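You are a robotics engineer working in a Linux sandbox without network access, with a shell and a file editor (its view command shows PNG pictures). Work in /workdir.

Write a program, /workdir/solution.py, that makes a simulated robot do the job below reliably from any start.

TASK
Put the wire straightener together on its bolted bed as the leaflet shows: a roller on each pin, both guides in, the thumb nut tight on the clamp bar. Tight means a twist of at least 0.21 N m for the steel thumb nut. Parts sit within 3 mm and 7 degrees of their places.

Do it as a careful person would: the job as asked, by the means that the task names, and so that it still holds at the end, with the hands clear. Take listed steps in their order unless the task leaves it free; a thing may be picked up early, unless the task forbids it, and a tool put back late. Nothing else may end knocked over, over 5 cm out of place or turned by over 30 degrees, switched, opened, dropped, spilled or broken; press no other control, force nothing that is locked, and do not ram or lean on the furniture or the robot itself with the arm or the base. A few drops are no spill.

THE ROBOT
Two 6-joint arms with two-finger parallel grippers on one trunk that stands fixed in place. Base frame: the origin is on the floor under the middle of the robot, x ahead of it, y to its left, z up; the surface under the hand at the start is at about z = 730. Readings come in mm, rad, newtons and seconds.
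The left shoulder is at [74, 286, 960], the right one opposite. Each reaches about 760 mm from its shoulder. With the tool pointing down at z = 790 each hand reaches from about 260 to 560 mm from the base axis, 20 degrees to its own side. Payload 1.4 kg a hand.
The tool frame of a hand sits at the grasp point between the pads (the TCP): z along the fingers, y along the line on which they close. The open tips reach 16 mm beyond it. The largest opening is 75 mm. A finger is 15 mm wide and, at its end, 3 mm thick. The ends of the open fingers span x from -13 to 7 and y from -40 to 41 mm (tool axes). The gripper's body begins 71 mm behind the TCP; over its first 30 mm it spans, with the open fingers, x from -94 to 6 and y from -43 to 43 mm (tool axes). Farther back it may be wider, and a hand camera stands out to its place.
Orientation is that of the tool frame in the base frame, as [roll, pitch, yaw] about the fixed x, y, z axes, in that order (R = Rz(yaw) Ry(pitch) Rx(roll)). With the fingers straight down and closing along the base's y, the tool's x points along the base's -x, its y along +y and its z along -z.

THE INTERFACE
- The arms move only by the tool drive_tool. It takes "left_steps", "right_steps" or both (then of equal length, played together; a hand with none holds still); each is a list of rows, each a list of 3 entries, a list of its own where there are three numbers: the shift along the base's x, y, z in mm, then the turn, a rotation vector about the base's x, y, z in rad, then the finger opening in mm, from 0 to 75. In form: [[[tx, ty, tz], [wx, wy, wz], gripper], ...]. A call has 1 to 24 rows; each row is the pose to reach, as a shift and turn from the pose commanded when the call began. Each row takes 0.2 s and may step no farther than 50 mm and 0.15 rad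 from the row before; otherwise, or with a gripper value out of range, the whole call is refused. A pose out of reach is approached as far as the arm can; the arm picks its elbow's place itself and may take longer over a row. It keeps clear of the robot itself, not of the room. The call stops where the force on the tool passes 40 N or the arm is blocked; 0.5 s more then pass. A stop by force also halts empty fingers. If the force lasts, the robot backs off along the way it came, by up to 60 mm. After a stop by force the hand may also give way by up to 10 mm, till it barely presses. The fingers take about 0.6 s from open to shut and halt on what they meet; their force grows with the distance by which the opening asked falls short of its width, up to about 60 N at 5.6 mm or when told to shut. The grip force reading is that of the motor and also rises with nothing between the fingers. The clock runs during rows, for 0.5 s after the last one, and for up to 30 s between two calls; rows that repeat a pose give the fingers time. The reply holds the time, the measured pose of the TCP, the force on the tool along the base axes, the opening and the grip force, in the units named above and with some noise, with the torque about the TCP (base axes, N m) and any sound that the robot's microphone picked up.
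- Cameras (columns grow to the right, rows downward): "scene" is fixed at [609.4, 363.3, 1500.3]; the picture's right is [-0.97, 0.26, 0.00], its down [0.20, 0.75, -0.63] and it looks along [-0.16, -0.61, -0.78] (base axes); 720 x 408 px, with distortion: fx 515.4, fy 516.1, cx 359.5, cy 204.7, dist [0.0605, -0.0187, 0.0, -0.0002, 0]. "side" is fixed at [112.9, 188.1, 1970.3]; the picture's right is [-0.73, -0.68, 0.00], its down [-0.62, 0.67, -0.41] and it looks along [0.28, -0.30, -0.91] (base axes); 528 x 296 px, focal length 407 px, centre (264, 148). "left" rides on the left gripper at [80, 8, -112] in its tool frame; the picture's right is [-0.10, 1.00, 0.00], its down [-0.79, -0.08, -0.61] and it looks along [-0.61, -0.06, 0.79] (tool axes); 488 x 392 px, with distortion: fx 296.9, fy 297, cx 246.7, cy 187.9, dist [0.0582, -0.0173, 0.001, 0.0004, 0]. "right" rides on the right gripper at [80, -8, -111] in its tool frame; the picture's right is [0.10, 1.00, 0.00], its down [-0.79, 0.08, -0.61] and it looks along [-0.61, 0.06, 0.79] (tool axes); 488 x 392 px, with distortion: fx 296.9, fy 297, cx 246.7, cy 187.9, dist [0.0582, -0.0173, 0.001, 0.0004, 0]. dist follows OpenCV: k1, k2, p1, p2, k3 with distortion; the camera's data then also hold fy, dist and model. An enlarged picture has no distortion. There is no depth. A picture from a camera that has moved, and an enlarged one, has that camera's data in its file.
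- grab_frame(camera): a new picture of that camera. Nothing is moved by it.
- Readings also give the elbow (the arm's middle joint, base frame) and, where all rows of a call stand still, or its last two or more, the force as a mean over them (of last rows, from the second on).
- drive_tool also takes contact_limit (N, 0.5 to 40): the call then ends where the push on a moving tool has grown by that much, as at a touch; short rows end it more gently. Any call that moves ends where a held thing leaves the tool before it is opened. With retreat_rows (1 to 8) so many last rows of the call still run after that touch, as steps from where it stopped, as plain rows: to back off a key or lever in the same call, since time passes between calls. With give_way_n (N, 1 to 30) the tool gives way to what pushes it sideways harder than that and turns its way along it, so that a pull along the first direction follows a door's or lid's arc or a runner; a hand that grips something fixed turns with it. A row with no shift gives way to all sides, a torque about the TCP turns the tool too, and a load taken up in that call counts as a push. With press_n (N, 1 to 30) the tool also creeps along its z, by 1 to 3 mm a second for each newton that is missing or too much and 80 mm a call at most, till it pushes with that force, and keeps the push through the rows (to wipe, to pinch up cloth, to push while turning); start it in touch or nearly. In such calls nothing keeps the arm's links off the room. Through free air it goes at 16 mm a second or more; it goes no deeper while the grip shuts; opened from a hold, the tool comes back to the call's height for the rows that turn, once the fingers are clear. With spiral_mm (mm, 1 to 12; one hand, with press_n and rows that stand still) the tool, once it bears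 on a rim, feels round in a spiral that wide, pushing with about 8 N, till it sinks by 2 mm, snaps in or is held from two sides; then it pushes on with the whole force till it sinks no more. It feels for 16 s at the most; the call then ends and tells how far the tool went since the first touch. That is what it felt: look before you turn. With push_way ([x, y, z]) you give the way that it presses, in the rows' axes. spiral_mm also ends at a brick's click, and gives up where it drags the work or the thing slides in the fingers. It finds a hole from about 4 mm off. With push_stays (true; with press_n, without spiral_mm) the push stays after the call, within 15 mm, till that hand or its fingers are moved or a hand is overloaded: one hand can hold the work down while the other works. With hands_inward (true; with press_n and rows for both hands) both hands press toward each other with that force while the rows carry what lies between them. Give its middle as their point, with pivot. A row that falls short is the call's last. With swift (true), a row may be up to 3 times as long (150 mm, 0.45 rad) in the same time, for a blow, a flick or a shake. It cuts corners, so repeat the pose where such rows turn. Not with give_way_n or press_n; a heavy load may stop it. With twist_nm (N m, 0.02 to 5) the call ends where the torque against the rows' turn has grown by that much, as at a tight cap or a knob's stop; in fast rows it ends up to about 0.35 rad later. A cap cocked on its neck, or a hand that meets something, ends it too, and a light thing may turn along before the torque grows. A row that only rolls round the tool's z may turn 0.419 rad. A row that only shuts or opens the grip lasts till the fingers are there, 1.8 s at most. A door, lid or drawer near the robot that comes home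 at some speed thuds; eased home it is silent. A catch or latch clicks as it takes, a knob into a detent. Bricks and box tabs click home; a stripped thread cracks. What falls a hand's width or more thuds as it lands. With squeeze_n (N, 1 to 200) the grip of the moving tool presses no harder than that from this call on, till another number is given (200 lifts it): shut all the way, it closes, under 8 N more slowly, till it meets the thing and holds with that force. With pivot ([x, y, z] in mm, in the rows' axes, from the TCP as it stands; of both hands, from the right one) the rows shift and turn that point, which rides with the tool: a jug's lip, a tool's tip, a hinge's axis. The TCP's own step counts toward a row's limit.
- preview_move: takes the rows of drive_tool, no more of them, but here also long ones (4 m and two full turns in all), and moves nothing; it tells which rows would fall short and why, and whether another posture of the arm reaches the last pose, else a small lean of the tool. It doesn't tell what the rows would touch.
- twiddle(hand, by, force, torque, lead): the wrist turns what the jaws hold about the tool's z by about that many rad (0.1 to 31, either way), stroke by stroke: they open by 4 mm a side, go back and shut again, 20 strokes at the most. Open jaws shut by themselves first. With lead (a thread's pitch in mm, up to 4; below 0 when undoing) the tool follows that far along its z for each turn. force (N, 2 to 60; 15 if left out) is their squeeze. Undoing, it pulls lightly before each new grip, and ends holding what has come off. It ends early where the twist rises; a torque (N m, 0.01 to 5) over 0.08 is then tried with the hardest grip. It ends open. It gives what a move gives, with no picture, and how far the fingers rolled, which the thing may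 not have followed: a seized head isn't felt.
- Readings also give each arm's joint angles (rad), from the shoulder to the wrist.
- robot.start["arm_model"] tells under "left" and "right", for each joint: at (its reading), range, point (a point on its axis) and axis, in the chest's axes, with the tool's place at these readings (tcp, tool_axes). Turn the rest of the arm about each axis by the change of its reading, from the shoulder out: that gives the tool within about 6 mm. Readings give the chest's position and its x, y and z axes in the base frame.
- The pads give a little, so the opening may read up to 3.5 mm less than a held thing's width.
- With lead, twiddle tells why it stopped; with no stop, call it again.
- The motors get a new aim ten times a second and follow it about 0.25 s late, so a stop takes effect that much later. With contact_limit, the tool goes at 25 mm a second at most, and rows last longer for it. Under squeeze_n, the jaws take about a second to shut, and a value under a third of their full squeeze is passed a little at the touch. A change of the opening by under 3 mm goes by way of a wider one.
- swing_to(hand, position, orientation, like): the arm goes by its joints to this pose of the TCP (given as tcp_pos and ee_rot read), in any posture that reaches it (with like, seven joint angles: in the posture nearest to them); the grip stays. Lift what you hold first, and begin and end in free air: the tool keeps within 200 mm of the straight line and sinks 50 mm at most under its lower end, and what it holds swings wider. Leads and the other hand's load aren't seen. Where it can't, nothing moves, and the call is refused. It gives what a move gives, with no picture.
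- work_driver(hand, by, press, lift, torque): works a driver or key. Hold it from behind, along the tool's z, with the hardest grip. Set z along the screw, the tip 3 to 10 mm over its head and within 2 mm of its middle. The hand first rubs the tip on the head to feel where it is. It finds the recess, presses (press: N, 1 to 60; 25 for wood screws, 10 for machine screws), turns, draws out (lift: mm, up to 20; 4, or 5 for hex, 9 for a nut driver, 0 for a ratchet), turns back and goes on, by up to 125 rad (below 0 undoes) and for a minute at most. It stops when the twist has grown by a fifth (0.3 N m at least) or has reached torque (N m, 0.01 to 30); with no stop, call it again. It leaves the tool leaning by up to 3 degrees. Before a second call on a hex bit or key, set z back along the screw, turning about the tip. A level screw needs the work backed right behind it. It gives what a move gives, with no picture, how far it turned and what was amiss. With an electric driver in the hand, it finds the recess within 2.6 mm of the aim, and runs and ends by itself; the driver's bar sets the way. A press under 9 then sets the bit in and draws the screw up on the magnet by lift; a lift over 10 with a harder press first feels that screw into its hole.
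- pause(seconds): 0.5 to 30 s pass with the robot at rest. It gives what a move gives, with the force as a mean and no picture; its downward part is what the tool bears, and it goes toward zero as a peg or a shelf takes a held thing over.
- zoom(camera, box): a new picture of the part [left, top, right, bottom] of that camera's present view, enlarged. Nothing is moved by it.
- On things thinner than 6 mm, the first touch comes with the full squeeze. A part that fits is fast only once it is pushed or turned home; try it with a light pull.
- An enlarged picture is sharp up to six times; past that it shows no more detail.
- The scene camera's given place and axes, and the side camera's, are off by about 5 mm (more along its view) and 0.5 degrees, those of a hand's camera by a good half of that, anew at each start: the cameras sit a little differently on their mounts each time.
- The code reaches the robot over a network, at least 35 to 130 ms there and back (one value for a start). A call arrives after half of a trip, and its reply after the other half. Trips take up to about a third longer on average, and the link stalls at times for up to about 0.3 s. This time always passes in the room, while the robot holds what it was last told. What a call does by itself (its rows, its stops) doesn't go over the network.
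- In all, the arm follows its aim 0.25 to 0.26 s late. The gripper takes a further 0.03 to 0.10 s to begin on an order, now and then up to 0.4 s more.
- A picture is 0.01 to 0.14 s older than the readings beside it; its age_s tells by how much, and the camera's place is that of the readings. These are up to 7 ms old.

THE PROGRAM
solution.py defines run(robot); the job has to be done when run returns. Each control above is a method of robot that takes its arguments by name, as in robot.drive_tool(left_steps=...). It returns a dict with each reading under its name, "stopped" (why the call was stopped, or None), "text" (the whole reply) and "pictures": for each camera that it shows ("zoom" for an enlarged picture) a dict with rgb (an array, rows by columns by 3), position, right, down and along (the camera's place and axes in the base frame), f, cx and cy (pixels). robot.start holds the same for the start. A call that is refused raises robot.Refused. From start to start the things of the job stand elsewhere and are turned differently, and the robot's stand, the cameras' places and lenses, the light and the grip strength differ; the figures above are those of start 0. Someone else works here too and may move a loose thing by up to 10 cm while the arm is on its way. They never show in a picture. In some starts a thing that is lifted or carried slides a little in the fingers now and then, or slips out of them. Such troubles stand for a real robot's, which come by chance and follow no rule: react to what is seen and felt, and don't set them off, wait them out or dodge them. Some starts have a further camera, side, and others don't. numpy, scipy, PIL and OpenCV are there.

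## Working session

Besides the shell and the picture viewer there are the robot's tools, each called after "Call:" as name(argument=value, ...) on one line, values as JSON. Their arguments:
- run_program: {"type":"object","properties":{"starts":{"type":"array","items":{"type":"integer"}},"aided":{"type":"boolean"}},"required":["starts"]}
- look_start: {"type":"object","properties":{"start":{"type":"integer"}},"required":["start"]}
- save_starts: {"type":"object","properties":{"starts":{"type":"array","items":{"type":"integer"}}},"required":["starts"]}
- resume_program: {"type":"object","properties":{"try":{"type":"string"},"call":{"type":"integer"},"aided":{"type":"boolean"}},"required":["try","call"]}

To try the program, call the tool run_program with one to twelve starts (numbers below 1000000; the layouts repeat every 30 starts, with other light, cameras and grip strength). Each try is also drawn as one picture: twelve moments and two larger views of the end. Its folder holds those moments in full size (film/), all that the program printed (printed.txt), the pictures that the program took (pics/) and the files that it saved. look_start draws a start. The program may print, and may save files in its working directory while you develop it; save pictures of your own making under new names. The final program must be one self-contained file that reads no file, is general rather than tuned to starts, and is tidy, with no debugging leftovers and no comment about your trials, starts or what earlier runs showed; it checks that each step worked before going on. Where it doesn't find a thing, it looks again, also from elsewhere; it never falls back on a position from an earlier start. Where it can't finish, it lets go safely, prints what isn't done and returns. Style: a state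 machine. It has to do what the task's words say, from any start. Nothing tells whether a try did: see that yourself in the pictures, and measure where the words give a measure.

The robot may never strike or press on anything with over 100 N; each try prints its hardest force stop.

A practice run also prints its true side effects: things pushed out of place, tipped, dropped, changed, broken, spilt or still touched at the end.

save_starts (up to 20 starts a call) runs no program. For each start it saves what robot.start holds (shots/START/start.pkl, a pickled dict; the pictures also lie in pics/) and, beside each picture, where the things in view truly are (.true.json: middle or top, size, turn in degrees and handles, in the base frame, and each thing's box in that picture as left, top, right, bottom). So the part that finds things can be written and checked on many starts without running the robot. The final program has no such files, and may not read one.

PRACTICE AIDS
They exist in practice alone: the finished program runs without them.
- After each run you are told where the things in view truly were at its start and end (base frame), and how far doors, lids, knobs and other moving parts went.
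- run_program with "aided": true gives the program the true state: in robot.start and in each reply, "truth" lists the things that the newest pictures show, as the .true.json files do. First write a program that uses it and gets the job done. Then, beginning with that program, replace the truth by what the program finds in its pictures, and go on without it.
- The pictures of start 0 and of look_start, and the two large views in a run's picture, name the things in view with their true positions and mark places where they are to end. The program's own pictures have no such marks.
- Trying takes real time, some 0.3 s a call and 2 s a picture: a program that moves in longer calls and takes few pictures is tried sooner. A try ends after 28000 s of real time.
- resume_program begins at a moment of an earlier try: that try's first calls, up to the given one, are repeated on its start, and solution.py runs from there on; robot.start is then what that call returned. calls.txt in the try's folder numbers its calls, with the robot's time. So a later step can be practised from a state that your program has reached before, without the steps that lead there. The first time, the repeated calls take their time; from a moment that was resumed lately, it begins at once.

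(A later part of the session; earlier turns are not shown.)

```bash
cd /workdir; ls; wc -l src/*.py; cat build.sh; ls runs | tail -20; ls old
```

```text
build.sh
dev
old
pics
runs
shots
solution.py
src
start0
   119 src/debug.py
     4 src/ed.py
    31 src/lib.py
   198 src/p1_geometry.py
   171 src/p2_things.py
   218 src/p3_vision.py
   230 src/p4_finding.py
   270 src/p5_arm.py
   275 src/p6_planning.py
   694 src/p7_job.py
    26 src/rec.py
  2236 total
#!/bin/bash
cd /workdir/src; cat p[0-9]*.py "$@" > ../solution.py; cd /tmp; python3 -c "
import runpy; g=runpy.run_path('/workdir/solution.py'); 'log' in g and g['log']('ok')"; wc -l /workdir/solution.py
017_start0
017_start11
017_start12
017_start17
017_start2
017_start4
017_start5
018_start0
018_start1
018_start7
019_start0
019_start7
020_start0
020_start1
020_start12
020_start2
020_start4
020_start5
020_start7
020_start9
src_017
src_019
```

```bash
cd /workdir; cat src/p1_*.py src/p2_*.py
```

```text
"""Puts the wire straightener together on its bolted bed.

All places are kept in the bed's frame: origin under the middle of the plate, x toward the
stud, y to the left, z up from the table; lengths are in mm and angles in rad. The scene camera
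finds the bed and the parts. Each arm is calibrated against the bed with its own camera, which
then guides every grasp and every fit. A state machine works through the leaflet's steps.
"""
import collections
import copy
import enum
import itertools
from dataclasses import dataclass, field

import cv2
import numpy as np
from scipy.ndimage import maximum_filter
from scipy.optimize import least_squares
from scipy.spatial import ConvexHull
from scipy.spatial.transform import Rotation

DEG = np.pi / 180
X, Y, Z = np.eye(3)
inv, norm = np.linalg.inv, np.linalg.norm


# ---------------------------------------------------------------------------- rigid motions

def pose_of(rotation=None, position=(0, 0, 0)):
    pose = np.eye(4)
    if rotation is not None:
        pose[:3, :3] = rotation
    pose[:3, 3] = position
    return pose


def shift(*position):
    return pose_of(None, np.hstack(position))


def about(axis, angles):
    """Turns about a unit axis through the origin, one 4 x 4 matrix for each angle."""
    angles = np.asarray(angles, float)[..., None, None]
    cross = np.zeros((4, 4))
    cross[:3, :3] = np.cross(np.eye(3), axis)
    return np.eye(4) + np.sin(angles) * cross + (1 - np.cos(angles)) * (cross @ cross)


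def apply(pose, points):
    return np.asarray(points, float) @ pose[:3, :3].T + pose[:3, 3]


def motion(twist, pivot=(0, 0, 0)):
    """The motion that shifts the pivot by twist[:3] and turns about it by twist[3:]."""
    rotation = Rotation.from_rotvec(twist[3:]).as_matrix()
    return pose_of(rotation, pivot - rotation @ pivot + twist[:3])


def twist_of(move, pivot=(0, 0, 0)):
    return np.r_[apply(move, pivot) - pivot, Rotation.from_matrix(move[:3, :3]).as_rotvec()]


def between(start, end):
    """Shift and rotation vector that take one pose to another."""
    return twist_of(end @ inv(start), start[:3, 3])


def yaw_of(pose):
    return np.arctan2(pose[1, 0], pose[0, 0])


def wrap(angle, period=2 * np.pi):
    return (angle + period / 2) % period - period / 2


def spread(xy, z, tilt, yaw):
    """How far a pose may be off, as six standard deviations (angles given in degrees)."""
    return np.array([xy, xy, z, tilt * DEG, tilt * DEG, yaw * DEG])


# ---------------------------------------------------------------------------- shapes

class Solid:
    """A convex body, by its corners and its face planes."""

    def __init__(self, corners, planes=None):
        self.corners = np.asarray(corners, float)
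        if planes is None:
            planes = np.unique(ConvexHull(self.corners).equations.round(5), axis=0)
        self.planes = planes

    def moved(self, pose):
        return Solid(apply(pose, self.corners), self.planes @ inv(pose))

    def distance(self, points):
        return (points @ self.planes[:, :3].T + self.planes[:, 3]).max(-1)

    def skin(self, step):
        """Points about one step apart all over the surface."""
        found = []
        for triangle in self.corners[ConvexHull(self.corners).simplices]:
            n = int(np.ceil(norm(triangle - triangle[[1, 2, 0]], axis=1).max() / step * 2))
            shares = [(i, j, n - i - j) for i in range(n + 1) for j in range(n + 1 - i)]
            found.append(np.array(shares) / n @ triangle)
        kept = list(self.corners)
        for point in np.vstack(found):
            if norm(np.array(kept) - point, axis=1).min() > step * 0.85:
                kept.append(point)
        return np.array(kept)


def cuboid(xs, ys, zs):
    return Solid(list(itertools.product(xs, ys, zs)))


def polygon(radius, sides, x=0, y=0):
    angles = (np.arange(sides) + 0.5) * 2 * np.pi / sides
    return np.c_[x + radius * np.cos(angles), y + radius * np.sin(angles)]


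def prism(outline, zs):
    return Solid([(x, y, z) for x, y in outline for z in zs])


def hidden(eye, points, solids, slack=0.12):
    """Which of the points lie behind or inside one of the solids, seen from the eye."""
    if not solids or not len(points):
        return np.zeros(len(points), bool)
    planes = np.vstack([solid.planes for solid in solids])
    starts = np.cumsum([0] + [len(solid.planes) for solid in solids[:-1]])
    here = points @ planes[:, :3].T + planes[:, 3] + slack
    change = planes[:, :3] @ eye + planes[:, 3] + slack - here
    crossing = -here / np.where(abs(change) < 1e-9, 1e-9, change)
    enter = np.maximum.reduceat(np.where(change <= -1e-9, crossing, 0), starts, axis=1)
    leave = np.minimum.reduceat(np.where(change > -1e-9, crossing, 1), starts, axis=1)
    return (leave > np.maximum(enter, 0)).any(1)


class Shape:
    """The edges and the solids of a rigid thing, in its own frame."""

    def __init__(self, step):
        self.step = step
        self.samples = np.empty((0, 6))     # point and tangent
        self.rounds = []                    # cylinders, whose outline depends on the eye
        self.solids = []

    def sampled(self, start, end):
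        start, way = np.array(start, float), np.subtract(end, start)
        n = max(2, round(norm(way) / self.step))
        shares = (np.arange(n)[:, None] + 0.5) / n
        return np.c_[start + shares * way, np.tile(way / norm(way), (n, 1))]

    def line(self, *corners):
        for start, end in zip(corners, corners[1:]):
            self.samples = np.vstack([self.samples, self.sampled(start, end)])

    def loop(self, outline, z):
        self.line(*[(x, y, z) for x, y in [*outline, outline[0]]])

    def ring(self, x, y, z, radius, pose=np.eye(4), density=1.5):
        ways = polygon(1, round(density * 2 * np.pi * radius / self.step))
        points = np.c_[(x, y) + radius * ways, np.full(len(ways), z)]
        tangents = np.c_[-ways[:, 1], ways[:, 0], np.zeros(len(ways))]
        rows = np.c_[apply(pose, points), tangents @ pose[:3, :3].T]
        self.samples = np.vstack([self.samples, rows])

    def prism(self, outline, low, high):
        self.loop(outline, low)
        self.loop(outline, high)
        for x, y in outline:
            self.line((x, y, low), (x, y, high))
        self.solids.append(prism(outline, (low, high)))

    def box(self, xs, ys, zs):
        self.prism([(xs[0], ys[0]), (xs[1], ys[0]), (xs[1], ys[1]), (xs[0], ys[1])], *zs)

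    def cylinder(self, x, y, low, high, radius, chamfer=0.0):
        self.rounds.append((x, y, low + chamfer, high - chamfer, radius))
        levels = [(low, radius - chamfer), (low + chamfer, radius),
                  (high - chamfer, radius), (high, radius - chamfer)]
        for z, r in sorted(set(levels)):
            self.ring(x, y, z, r, density=1)
        self.solids.append(Solid([(*p, z) for z, r in levels for p in polygon(r, 24, x, y)]))

    def edges(self, eye):
        """The edge samples that the thing itself does not hide from the eye."""
        rows = [self.samples]
        for x, y, low, high, radius in self.rounds:
            toward = np.arctan2(eye[1] - y, eye[0] - x)
            half = np.arccos(radius / max(radius, np.hypot(eye[0] - x, eye[1] - y)))
            for angle in (toward - half, toward + half):
                foot = (x + radius * np.cos(angle), y + radius * np.sin(angle))
                rows.append(self.sampled((*foot, low), (*foot, high)))
        rows = np.vstack(rows)
        return rows[~hidden(eye, rows[:, :3], self.solids)]

    def placed(self, pose):
        return [solid.moved(pose) for solid in self.solids]


# ---------------------------------------------------------------------------- the things

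TABLE_HEIGHT = 730
PLATE_TOP, RAIL_TOP, STUD_TOP, PIN_TOP = 10, 26, 52, 52
RAIL_HOLES = [(-36.5, y) for y in (0, -52, 52)]
BLOCK_HOLES = [(x, -10) for x in (-26, 26)]
SOCKETS = [(-21.5, y) for y in (-99, 99)]
STUD = (38, 0)
RACK_HOLES = [(0, y) for y in (-76, -38, 0, 38, 76)]


def bed_shape():
    bed, foot = Shape(2), PLATE_TOP + 0.2
    corners = np.array([(-1, -1), (1, -1), (1, 1), (-1, 1)])
    bed.loop(corners * (64.5, 114.6), 9.45)
    bed.loop(corners * (64.9, 114.8), 0.9)
    bed.solids.append(prism(corners * (64.5, 114.6), (0.9, 9.45)))
    bed.box((-56, -20), (-78, 78), (foot, RAIL_TOP))
    bed.box((25.7, 63.7), (-15.2, 15.2), (foot, 25.4))
    for x, y in RAIL_HOLES:
        bed.ring(x, y, RAIL_TOP, 5.1, density=2)
    for side in (-1, 1):
        bed.box((55.2, 63.7), (11.7 * side, 15.3 * side), (25.4, 32.6))
        bed.box((-17.8, 24.7), (45.75 * side, 51.2 * side), (foot, 17.55))
        for x in (-52, 49.9):
            bed.prism(polygon(7, 6)[:, ::-1] + (x, 100 * side), foot, 13.6)
    for x, y in SOCKETS:
        bed.prism((x, y) + corners * (11.1, 8.1), foot, 25.7)
        bed.loop((x, y) + corners * (8.33, 5.32), 25.7)
    bed.cylinder(*STUD, 22, STUD_TOP, 3.82, 0.8)
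    return bed


def slab_shape(size, holes, radius, step):
    slab = Shape(step)
    half = np.array(size) / 2
    slab.box(*np.c_[-half, half])
    for (x, y), z in itertools.product(holes, (-half[2], half[2])):
        slab.ring(x, y, z, radius, density=2)
    return slab


def guide_shape():
    guide = slab_shape((9.7, 15.7, 35.7), [], 0, 0.8)
    for x in (-4.85, 4.85):
        guide.ring(0, 0, 0, 2.2, shift(x, 0, 5) @ about(Y, np.pi / 2))
    return guide


def nut_shape():
    nut = Shape(1)
    nut.cylinder(0, 0, -2.5, 7.5, 14.65)
    nut.cylinder(0, 0, -7.5, -2.5, 7.7)
    for z in (-7.5, 7.5):
        nut.ring(0, 0, z, 4.25)
    return nut


def roller_shape():
    roller = Shape(1)
    roller.cylinder(0, 0, -7, 7, 16)
    for z in (-7, 7):
        roller.ring(0, 0, z, 5.3)
    return roller


def pin_shape():
    pin = Shape(0.7)
    pin.cylinder(0, 0, -21, 21, 5, 1.2)
    return pin


def rack_shape():
    rack = Shape(3)
    rack.box((-24, 24), (-100, 100), (-13, -1))
    rack.box((-18, 18), (-98, 98), (-1, 13))
    return rack


def reel_shape():
    reel = Shape(2)
    reel.cylinder(0, 0, -10, 10, 25)
    return reel


@dataclass(eq=False)
class Kind:
    """A kind of thing. Its frame lies in its middle, with z up when it stands."""
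    name: str
    count: int
    shape: Shape
    size: tuple
    colour: str
    turns: int = 1              # how many turns about z leave it the same; 0 for a round thing
    bite: float = 0             # how far below its top the fingertips grip it
    falls: tuple = ()           # the turns that take it from standing to its other ways to rest

    @property
    def rests(self):
        """The poses in which it can rest on the table at the origin, the standing one first."""
        return [shift(0, 0, abs(turn[2, :3]) @ self.size / 2) @ turn for turn in (np.eye(4), *self.falls)]

    @property
    def corners(self):
        return np.vstack([solid.corners for solid in self.shape.solids])


ON_SIDE, ON_FACE, ON_HEAD = about(X, 90 * DEG), about(Y, 90 * DEG), about(X, 180 * DEG)
BED = bed_shape()
BLOCK = Kind("slide block", 1, slab_shape((90, 44, 16), BLOCK_HOLES, 5.3, 1.5),
             (90, 44, 16), "yellow", 1, 5.5)
BAR = Kind("clamp bar", 1, slab_shape((21.7, 49.7, 11.7), [(0, 0)], 4.6, 1),
           (22, 50, 12), "red", 2, 8.5, (ON_FACE,))
NUT = Kind("thumb nut", 1, nut_shape(), (30, 30, 15), "grey", 0, 10, (ON_SIDE, ON_HEAD))
PIN = Kind("pin", 5, pin_shape(), (10, 10, 42), "grey", 0, 14, (ON_SIDE,))
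ROLLER = Kind("roller", 5, roller_shape(), (32, 32, 14), "black", 0, 10.5, (ON_SIDE,))
GUIDE = Kind("guide", 2, guide_shape(), (10, 16, 36), "yellow", 2, 14, (ON_SIDE, ON_FACE))
RACK = Kind("pin rack", 1, rack_shape(), (48, 200, 26), "yellow", 2)
REEL = Kind("reel", 2, reel_shape(), (50, 50, 20), "bright", 0)


@dataclass(eq=False)
class Thing:
    kind: Kind
    pose: np.ndarray
    score: float = 1.0

    @property
    def at(self):
        return self.pose[:3, 3]

    @property
    def corners(self):
        return apply(self.pose, self.kind.corners)

    def solids(self):
        return self.kind.shape.placed(self.pose)


# The hand, in its tool frame. A finger is given by levels along z: its back edge (x), and how
# far its inner and its outer face lie from the plane in which the two fingers meet.
FINGER_FRONT = 6.9
FINGER_LEVELS = [(17.2, -4.4, 0, 1.63), (-12.45, -27.6, 0.24, 7.1), (-30, -44.8, 1.85, 14.4),
                 (-52, -68, 3, 24.5), (-71, -92, 3, 24.5)]
FINGER = [Solid([(x, y, z) for z, back, *ys in pair for x in (FINGER_FRONT, back) for y in ys])
          for pair in zip(FINGER_LEVELS, FINGER_LEVELS[1:])]
HAND_BODY = [cuboid((-94, 12), (-50, 50), (-90, -68)),
             prism(polygon(32, 8, -44, 0), (-200, -90))]
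CAMERA_BODY = [cuboid((-14, 86), (-13, 13), (-128, -114)),
               cuboid((-12, 12), (-20, 20), (-22, 2)).moved(shift(80, 0, -112) @ about(Y, -0.66))]


def hand_solids(opening):
    fingers = [Solid(solid.corners * (1, side, 1) + (0, side * opening / 2, 0))
               for solid in FINGER for side in (-1, 1)]
    return fingers + HAND_BODY


def finger_outline(opening):
    """The edges of the fingers that stand out against what lies beyond them."""
    outline = Shape(1)
    for side in (-1, 1):
        half = side * opening / 2
        front = [(FINGER_FRONT, half + side * outer, z) for z, _, _, outer in FINGER_LEVELS[:3]]
        back = [(x, half + side * inner, z) for z, x, inner, _ in FINGER_LEVELS[:3]]
        outline.line(*front)
        outline.line(*back)
        outline.line(front[0], back[0])
    return outline
```

```bash
cd /workdir; cat src/p3_*.py
```

```text
# ---------------------------------------------------------------------------- pictures

class View:
    """A picture with its camera's pose, and the solids that may stand in its way."""

    def __init__(self, picture):
        self.rgb = picture["rgb"]
        self.size = np.array(self.rgb.shape[1::-1])
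        self.focal = np.array([picture["f"], picture.get("fy", picture["f"])])
        self.centre = np.array([picture["cx"], picture["cy"]])
        self.lens = picture.get("dist", (0, 0))[:2]
        axes = np.transpose([picture[name] for name in ("right", "down", "along")])
        self.read_pose = pose_of(Rotation.from_matrix(axes).as_matrix(), picture["position"])
        self.pose = self.read_pose
        self.screens = []
        self.table = np.ones(3)
        self.soft = softened(self.rgb)

    def excerpt(self, point, radius, scale):
        """The part of the picture round a point, at no more than so many pixels to the mm."""
        part = copy.copy(self)
        factor = min(1, scale / self.scale(point))
        half = int(radius * self.scale(point) * factor) + 4
        corner = self.project(point) * factor - half
        smooth = cv2.GaussianBlur(self.rgb, (0, 0), max(0.1, 0.45 / factor - 0.3))
        part.rgb = cv2.warpAffine(smooth, np.c_[np.eye(2) * factor, -corner], (2 * half, 2 * half),
                                  borderMode=cv2.BORDER_REPLICATE)
        part.size, part.soft = np.array([2 * half, 2 * half]), softened(part.rgb)
        part.focal, part.centre = self.focal * factor, self.centre * factor - corner
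        return part

    def seen_from(self, frame):
        """The same view, with its places given in another frame."""
        other = copy.copy(self)
        other.pose = inv(frame) @ self.pose
        other.screens = [solid.moved(inv(frame)) for solid in self.screens]
        return other

    def behind(self, solids):
        """The same view, with more solids standing in its way."""
        other = copy.copy(self)
        other.screens = self.screens + solids
        return other

    @property
    def eye(self):
        return self.pose[:3, 3]

    def bulge(self, flat):
        square = np.minimum((flat ** 2).sum(-1, keepdims=True), 2)
        return 1 + square * (self.lens[0] + square * self.lens[1])

    def project(self, points):
        local = apply(inv(self.pose), points)
        flat = local[..., :2] / np.maximum(local[..., 2:], 1)
        return self.centre + self.focal * flat * self.bulge(flat)

    def ground(self, pixels, height=0):
        """Where the rays of these pixels come down to a height."""
        bent = (np.asarray(pixels) - self.centre) / self.focal
        flat = bent / self.bulge(bent / self.bulge(bent))
        rays = flat @ self.pose[:3, :2].T + self.pose[:3, 2]
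        return self.eye + rays * (height - self.eye[2]) / np.minimum(rays[..., 2:], -1e-3)

    def inside(self, pixels, rim=3):
        return ((pixels > rim) & (pixels < self.size - 1 - rim)).all(-1)

    def scale(self, point):
        """Pixels to the millimetre at a point."""
        return self.focal[0] / max(10, (point - self.eye) @ self.pose[:3, 2])

    def box_round(self, points, most=6):
        """The box for an enlarged picture that shows all of these points."""
        pixels = self.project(points)
        low, high = pixels.min(0), pixels.max(0)
        half = self.size / 2 * np.clip(((high - low) / self.size).max(), 1 / most, 1)
        middle = np.clip((low + high) / 2, half, self.size - half)
        return [int(round(value)) for value in (*(middle - half), *(middle + half))]

    def outline(self, shape, pose, most=500):
        """A shape's visible edge points, their pixels and normals, and the share that shows."""
        rows = shape.edges(apply(inv(pose), self.eye))
        rows = rows[::max(1, len(rows) // most)]
        points = apply(pose, rows[:, :3])
        pixels = self.project(points)
        ways = self.project(points + 0.1 * rows[:, 3:] @ pose[:3, :3].T) - pixels
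        normals = np.c_[-ways[:, 1], ways[:, 0]] / (norm(ways, axis=1, keepdims=True) + 1e-9)
        seen = self.inside(pixels)
        seen[seen] = ~hidden(self.eye, points[seen], self.screens)
        return points[seen], pixels[seen], normals[seen], seen.mean()

    def edges_near(self, pixels, normals, reach):
        """Offsets along each normal at which the picture changes most, and how clearly."""
        offsets = np.arange(-reach - 1, reach + 1.01, 0.5)
        across = pixels[:, None] + offsets[:, None] * normals[:, None]
        along = np.c_[-normals[:, 1], normals[:, 0]][:, None]
        lines = [sample(self.soft, across + step * along, cv2.INTER_CUBIC) for step in (-1.5, 0, 1.5)]
        profile = sum(lines) / 3
        change = norm(profile[:, 2:] - profile[:, :-2], axis=2) / np.sqrt(3)
        askew = norm(lines[2] - lines[0], axis=2)[:, 2:-2] / np.sqrt(3) / 3
        before, here, after = change[:, :-2], change[:, 1:-1], change[:, 2:]
        fine = np.clip((before - after) / np.minimum(before - 2 * here + after, -1e-9), -1, 1)
        peak = np.where((here >= before) & (here > after), here, 0) ** 2
        clarity = peak / (peak + 0.012 ** 2) / (1 + (askew / (0.35 * here + 1e-6)) ** 4)
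        return offsets[2:-2] + fine / 4, clarity

    def edge_maps(self, blur):
        """For eight directions, how much more the picture changes that way than the others."""
        dx, dy = (cv2.Sobel(self.soft, -1, *order) for order in ((1, 0), (0, 1)))
        maps = np.array([np.minimum(norm(dx * np.cos(a) + dy * np.sin(a), axis=2), 0.35)
                         for a in np.arange(8) * np.pi / 8], "f4")
        return np.array([cv2.GaussianBlur(m, (0, 0), blur) for m in maps - maps.mean(0)])


def softened(rgb):
    return cv2.GaussianBlur(np.sqrt(rgb.astype("f4") / 255), (0, 0), 0.8)


def sample(image, pixels, how=cv2.INTER_LINEAR):
    pixels = np.asarray(pixels, "f4")
    return cv2.remap(image, pixels[..., 0], pixels[..., 1], how, borderMode=cv2.BORDER_REPLICATE)


@dataclass
class Fit:
    pose: np.ndarray
    support: float = 0.0        # the share of the visible edges that the picture bears out
    shown: float = 0.0          # the share of the edges that are in sight
    doubt: np.ndarray = field(default_factory=lambda: np.full(6, np.inf))
    evidence: float = 0.0       # how much distinct outline is borne out, less what is not


def fit(view, shape, guess, doubt, widths=(3, 2, 1.4, 1, 0.7), start=None, pivot=None):
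    """Draws a shape's edges onto those of the picture. The pose is held to the guess as firmly
    as the doubt (about the pivot) asks, and the search narrows through the widths (pixels)."""
    pose = guess if start is None else start
    anchor = guess[:3, 3] if pivot is None else pivot
    result = Fit(pose)
    for width in widths:
        points, pixels, normals, shown = view.outline(shape, pose)
        if len(points) < 12:
            return Fit(pose)
        offsets, clarity = view.edges_near(pixels, normals, np.ceil(3 * width))
        pivot = apply(pose @ inv(guess), anchor)
        local = apply(inv(view.pose), points)
        pull = np.c_[normals, -(normals * local[:, :2]).sum(1) / local[:, 2]]
        pull = (pull * view.focal[0] / local[:, 2:]) @ view.pose[:3, :3].T
        slopes = np.c_[pull, np.cross(points - pivot, pull)]
        strayed, step = twist_of(pose @ inv(guess), anchor), np.zeros(6)
        for _ in range(4):
            misses = (slopes @ step)[:, None] - offsets
            shares = clarity * np.exp(-0.5 * (misses / width) ** 2)
            total = shares.sum(1)
            trust = total / (total + 0.15)
            weights = trust * min(1, 80 / len(points)) / max(0.7, width / 2) ** 2
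            miss = (shares * misses).sum(1) / (total + 1e-9)
            stiffness = slopes.T @ (slopes * weights[:, None]) + np.diag(doubt ** -2.0)
            step -= np.linalg.solve(stiffness,
                                    slopes.T @ (weights * miss) + (strayed + step) / doubt ** 2)
        pose = motion(step, pivot) @ pose
        cells = np.unique(pixels // (2.5 * view.scale(pivot)) @ (1, 1e4), return_inverse=True)[1]
        evidence = ((trust - 0.35) / np.bincount(cells)[cells]).sum()
        result = Fit(pose, trust.mean(), shown, np.sqrt(np.diag(inv(stiffness))), evidence)
    return result


def likeliest(fits):
    """The first fit, which is the expected one, unless another explains clearly more."""
    best = max(fits, key=lambda found: found.evidence)
    return best if best.evidence > 1.25 * fits[0].evidence + 1 else fits[0]


def slide_scores(view, maps, shape, pose, reach):
    """How well a shape's edges match when the picture of it slides by up to reach pixels."""
    _, pixels, normals, _ = view.outline(shape, pose, 200)
    sectors = np.round(np.arctan2(normals[:, 1], normals[:, 0]) / np.pi * 8).astype(int) % 8
    scores = np.zeros((2 * reach + 1, 2 * reach + 1), "f4")
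    for (u, v), sector in zip(pixels.round().astype(int), sectors):
        scores += maps[sector, v:v + 2 * reach + 1, u:u + 2 * reach + 1]
    return scores / max(20, len(pixels))


def best_slides(view, maps, shape, poses, reach, count):
    """The best few distinct matches, as (score, pose, slide in pixels), among sliding poses."""
    maps = np.pad(maps, ((0, 0), (reach, reach), (reach, reach)))
    found = []
    for pose in poses:
        scores = slide_scores(view, maps, shape, pose, reach)
        rows, columns = np.nonzero(scores == maximum_filter(scores, 9))
        for i in np.argsort(-scores[rows, columns])[:count]:
            found.append((scores[rows[i], columns[i]], pose, np.array([columns[i], rows[i]]) - reach))
    kept = []
    for score, pose, slide in sorted(found, key=lambda match: -match[0]):
        if len(kept) < count and not any(
                norm(slide - near) < 4 and norm(between(pose, like)[3:]) < 14 * DEG
                for _, like, near in kept):
            kept.append((score, pose, slide))
    return kept


def find_camera(view, doubt, wide=False):
    """Corrects the view's pose by the edges of the bed, if they bear it out; gives the fit."""
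    starts = [np.eye(4)]
    if wide:
        sight = -view.eye
        poses = [motion(np.r_[sight * farther, sight / norm(sight) * roll * DEG])
                 for roll in range(-6, 7, 2) for farther in (-0.04, 0, 0.04)]
        for _, pose, slide in best_slides(view, view.edge_maps(2), BED, poses, 55, 2):
            starts.append(shift(view.pose[:3, :2] @ slide / view.scale(np.zeros(3))) @ pose)
    blur = max(3.0, view.scale(np.zeros(3)) * min(doubt[0], 1.2))
    widths = [*np.geomspace(blur, 2, 3), 1.4, 1, 0.7]
    best = max((fit(view, BED, np.eye(4), doubt, widths, start, view.eye) for start in starts),
               key=lambda found: found.support)
    if best.support > 0.5:
        view.pose = inv(best.pose) @ view.pose
    return best
```

```bash
cd /workdir; cat src/p4_*.py
```

```text
# ---------------------------------------------------------------------------- finding things

WORK_AREA = ((-330, 250), (-470, 400))


def grid(xs, ys, step, height=0):
    """Points of a level grid, with x along the first index."""
    x, y = np.meshgrid(np.arange(*xs, step), np.arange(*ys, step), indexing="ij")
    return np.stack([x, y, np.full(x.shape, height)], -1).astype(float)


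def ramp(values, low, high):
    return np.clip((values - low) / (high - low), 0, 1)


def likeness(colour, rgb, table):
    """How much, from 0 to 1, pixels look like a colour, taking the table for a middle grey."""
    red, green, blue = np.moveaxis(np.log((rgb + 6.0) / (table + 6.0)), -1, 0)
    light, warmth = (red + green + blue) / 3, red - blue
    tint = np.hypot(red - green, green - blue)
    if colour == "table":
        return ramp(tint, 0.16, 0.08) * ramp(light, -0.85, -0.65)
    if colour == "green":
        return ramp(green - (red + blue) / 2, 0.08, 0.16) * ramp(green - red, 0.05, 0.15)
    if colour == "black":
        return ramp(light, -0.2, -0.7) * ramp(tint, 0.5, 0.3)
    if colour == "grey":
        return ramp(tint, 0.45, 0.25) * ramp(light, -1.1, -0.7)
    if colour == "red":
        return ramp(red - green, 0.25, 0.45) * ramp(red - 2 * green + blue, 0.05, 0.3)
    if colour == "yellow":
        glare = 1 + ramp(rgb[..., 0], 240, 255)
        return ramp(warmth * glare, 0.12, 0.3) * ramp((green - blue) * glare, 0.08, 0.2)
    return ramp(tint, 0.12, 0.25)


def find_bed(view):
    """The bed's pose in the frame that the view's pose is given in, by its colour and edges."""
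    step = 4
    points = grid((100, 900), (-600, 600), step, TABLE_HEIGHT + 14)
    pixels = view.project(points)
    colours, seen = sample(view.rgb, pixels), view.inside(pixels)
    near = seen & (norm(points[..., :2] - (450, 0), axis=-1) < 300)
    green = (likeness("green", colours, np.median(colours[near], 0)) * seen).astype("f4")
    cells, best = grid((-160, 161), (-160, 161), step), (-np.inf,)
    for yaw in np.arange(0, 180, 4) * DEG:
        beyond = (abs(apply(about(Z, -yaw), cells)[..., :2]) - (65, 115)).max(-1)
        match = cv2.filter2D(green, -1, (beyond < 0) - 1.5 * ((beyond > 8) & (beyond < 22)))
        if match.max() > best[0]:
            best = match.max(), points[np.unravel_index(match.argmax(), match.shape)], yaw
    _, centre, yaw = best
    poses = [shift(centre[:2], TABLE_HEIGHT) @ about(Z, yaw + (half + nudge) * DEG)
             for half in (0, 180) for nudge in (-4, -2, 0, 2, 4)]
    fits = [fit(view, BED, slid(view, pose, slide), spread(10, 6, 0.5, 3), (2, 1.4, 1, 0.7))
            for _, pose, slide in best_slides(view, view.edge_maps(1), BED, poses, 12, 4)]
    return max(fits, key=lambda found: found.support)


def slid(view, pose, slide):
    """The pose, moved over the table so that its picture slides by so many pixels."""
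    centre = pose[:3, 3]
    return shift(view.ground(view.project(centre) + slide, centre[2]) - centre) @ pose


def tile_boxes(view, points):
    """Overlapping boxes for enlarged pictures that together show these points in detail."""
    pixels = view.project(points)
    pixels = pixels[view.inside(pixels)]
    size = view.size / np.clip(1.3 / view.scale(np.zeros(3)), 2, 4)
    low, high = pixels.min(0), np.maximum(pixels.max(0) - size, pixels.min(0))
    overlap = 60 * view.scale(np.zeros(3))
    counts = np.ceil((high - low) / (size - overlap)).astype(int) + 1
    corners = itertools.product(*[np.linspace(*ends) for ends in zip(low, high, counts)])
    corners = [np.minimum(corner, view.size - size) for corner in corners]
    return [[int(value) for value in (*corner, *(corner + size))] for corner in corners
            if (abs(pixels - corner - size / 2) < size / 2 - overlap / 3).all(1).any()]


def table_colour(view, things=()):
    """The colour of the bare table in a picture."""
    pixels = grid((4, view.size[0] - 4), (4, view.size[1] - 4), 12)[..., :2].reshape(-1, 2)
    points = view.ground(pixels)
    bare = (abs(points[:, :2] - (-70, -40)) < (235, 350)).all(1)
    solids = [BED.solids[0], *view.screens, *[s for thing in things for s in thing.solids()]]
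    bare[bare] = ~hidden(view.eye, points[bare] + 0.5 * Z, solids)
    colours = sample(cv2.blur(view.rgb, (3, 3)), pixels[None, bare | (bare.sum() < 20)])[0]
    colours = colours.astype(float)
    hues = np.log(colours[:, [0, 2]] + 6) - np.log(colours[:, 1:2] + 6)
    plain = norm(hues, axis=1) < 0.35
    common = np.median(hues[plain | ~plain.any()], 0)
    apart = norm(hues - common, axis=1)
    return np.median(colours[apart <= np.quantile(apart, 0.4)], 0)


def colours_of(view, kind, pose):
    """Colours that a picture has inside a thing's outline, and just outside it."""
    corners = view.project(apply(pose, kind.corners))
    hull = cv2.convexHull(corners.astype("f4"))[:, 0]
    rim = np.vstack([hull + share * (np.roll(hull, 1, 0) - hull) for share in (0, 0.33, 0.67)])
    middle = view.project(pose[:3, 3])
    outward = (rim - middle) / norm(rim - middle, axis=1, keepdims=True)
    for pixels in (np.vstack([middle + part * (rim - middle) for part in (0.4, 0.6, 0.8)]),
                   rim + outward * (2 + 4 * view.scale(pose[:3, 3]))):
        seen = view.inside(pixels) & ~hidden(view.eye, view.ground(pixels, pose[2, 3]), view.screens)
        yield sample(view.rgb, pixels[None])[0, seen] if seen.any() else view.table[None]


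def colour_match(view, kind, pose):
    """How well a thing's colour fills its outline, less how much it spills beyond it."""
    within, beyond = (likeness(kind.colour, colours, view.table).mean()
                      for colours in colours_of(view, kind, pose))
    if kind.colour == "grey":
        return within
    return min(1, within * (2 if kind.colour == "black" else 1)) - 0.6 * beyond


def rated(view, kind, found):
    """A fit as a thing, scored by its edges and its colour."""
    score = found.support * ramp(colour_match(view, kind, found.pose), -0.2, 0.7)
    return Thing(kind, found.pose, score * ramp(found.shown, 0.2, 0.7))


def locate(view, kind, poses, radius, doubt, tries=4):
    """The best match for a thing within a radius of any of these poses, which share a place."""
    centre, extent = poses[0][:3, 3], norm(kind.size) / 2
    coarse = view.excerpt(centre, extent + radius, min(1.5, 32 / extent))
    reach = int(radius * coarse.scale(centre)) + 2
    blur = max(2, 1.5 * view.scale(centre) / coarse.scale(centre))
    widths = (*np.geomspace(blur, 1.4, 3), 1, 0.7)
    matches = best_slides(coarse, coarse.edge_maps(1.2), kind.shape, poses, reach, tries)
    found = [rated(view, kind, fit(view, kind.shape, slid(coarse, pose, slide), doubt, widths))
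             for _, pose, slide in matches]
    return max(found, key=lambda thing: thing.score)


def roller_or_nut(view, thing):
    """Tells the two discs apart, by their bores and by how dark their sides are."""
    roller, nut = (fit(view, kind.shape, thing.pose, spread(5, 1, 0.2, 5)) for kind in (ROLLER, NUT))
    within, _ = colours_of(view, ROLLER, roller.pose)
    light = np.quantile(np.log((within + 6.0) / (view.table + 6.0)).mean(1), 0.15)
    if (roller.support - nut.support + 0.06) / 0.04 - (light + 1.05) / 0.3 > 0:
        return rated(view, ROLLER, roller)
    return rated(view, NUT, nut)


def any_yaw(kind, rest, place):
    """The poses of a thing that rests on a place in one way, however it is turned there."""
    turns = kind.turns if upright(rest) else 1
    return shift(place) @ about(Z, np.arange(0, 360 / turns, 6) * DEG if turns else [0]) @ rest


def upright(pose):
    return pose[2, 2] > 0.9


def likely_places(view, kind, known):
    """Places, best first, where a picture has an unknown patch of this kind's size and colour."""
    step = 2
    points = grid(*WORK_AREA, step, kind.size[2] / 2)
    pixels = view.project(points)
    seen = view.inside(pixels)
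    image = likeness(kind.colour, view.rgb, view.table).astype("f4")
    if kind.colour == "grey":
        slope = np.hypot(*[cv2.Sobel(view.soft.mean(2), -1, *way) for way in ((1, 0), (0, 1))])
        image *= ramp(slope, 0.04, 0.2)
    for thing in known:
        if thing.kind.colour == kind.colour:
            cv2.fillConvexPoly(image, cv2.convexHull(view.project(thing.corners).astype("i4")), 0)
    patch = sample(image, pixels) * seen
    width = np.sqrt(kind.size[0] * kind.size[1]) / 2.5 / step
    patch = cv2.GaussianBlur(patch, (0, 0), width) - cv2.GaussianBlur(patch, (0, 0), 2.2 * width)
    peaks = (patch == maximum_filter(patch, int(3 * width))) & (patch > 0.04) & seen
    return points[peaks][np.argsort(-patch[peaks])]


def floor_behind(view, kind, place, solids):
    """The spot of the table or of the solids that a thing seen toward a place would rest on."""
    half = min(kind.size) / 2
    ray = np.array([view.ground(view.project(place), z + half) for z in range(40, -1, -2)])
    under = np.min([solid.distance(ray - (half + 0.6) * Z) for solid in solids], 0) < 0
    return ray[under.argmax()] - half * Z if under.any() else place * (1, 1, 0)


def detect(view, kind, known, room, fallen):
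    """What seems to be of this kind in a picture, besides the known things. A kind that may
    have fallen is looked for in every way to rest, and on the bed too."""
    solids = BED.solids + [solid for thing in known for solid in thing.solids()]
    view = view.behind(solids)
    places = likely_places(view, kind, known)
    places = places[room.on_table(places)]
    if fallen:
        places = [floor_behind(view, kind, place, solids) for place in places[:kind.count + 9]]
    else:
        places = places[(abs(places[:, :2]) > (62, 112)).any(1)][:kind.count + 3] * (1, 1, 0)
    found = []
    for place, rest in itertools.product(places, kind.rests if fallen else kind.rests[:1]):
        doubt = spread(5, 3, 8, 15) if place[2] > 1 else spread(5, 0.7, 0.2, 15)
        thing = locate(view, kind, any_yaw(kind, rest, place), 8 + max(kind.size) / 4, doubt)
        found.append(roller_or_nut(view, thing) if kind in (ROLLER, NUT) else thing)
    return [thing for thing in found if room.on_table(thing.at)]


def overlap(one, other):
    """Whether two things would take up the same space."""
    return any((solid.distance(np.vstack([b.at, 0.3 * b.at + 0.7 * b.corners])) < 0).any()
               for a, b in ((one, other), (other, one)) for solid in a.solids())


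def sift(found, known):
    """The best of the finds, as many as are missing of each kind and none within another."""
    kept = list(known)
    for thing in sorted(found, key=lambda thing: -thing.score):
        enough = sum(other.kind is thing.kind for other in kept) >= thing.kind.count
        if thing.score > 0.45 and not enough and not any(overlap(thing, other) for other in kept):
            kept.append(thing)
    return kept[len(known):]


def table_edges(view):
    """The x of the table's near edge and the y of its right edge, where the wall stands."""
    step = 3
    points = grid((-450, 120), (-600, 200), step)
    pixels = view.project(points)
    bare = (likeness("table", sample(view.rgb, pixels), view.table) - 0.45) * view.inside(pixels)
    xs, ys = points[:, 0, 0], points[0, :, 1]
    near = xs[np.cumsum(bare[::-1, ys > -330].mean(1))[::-1].argmax()]
    right = ys[np.cumsum(bare[xs > -230, ::-1].mean(0))[::-1].argmax()]
    return min(near, -150), min(right, -250)
```

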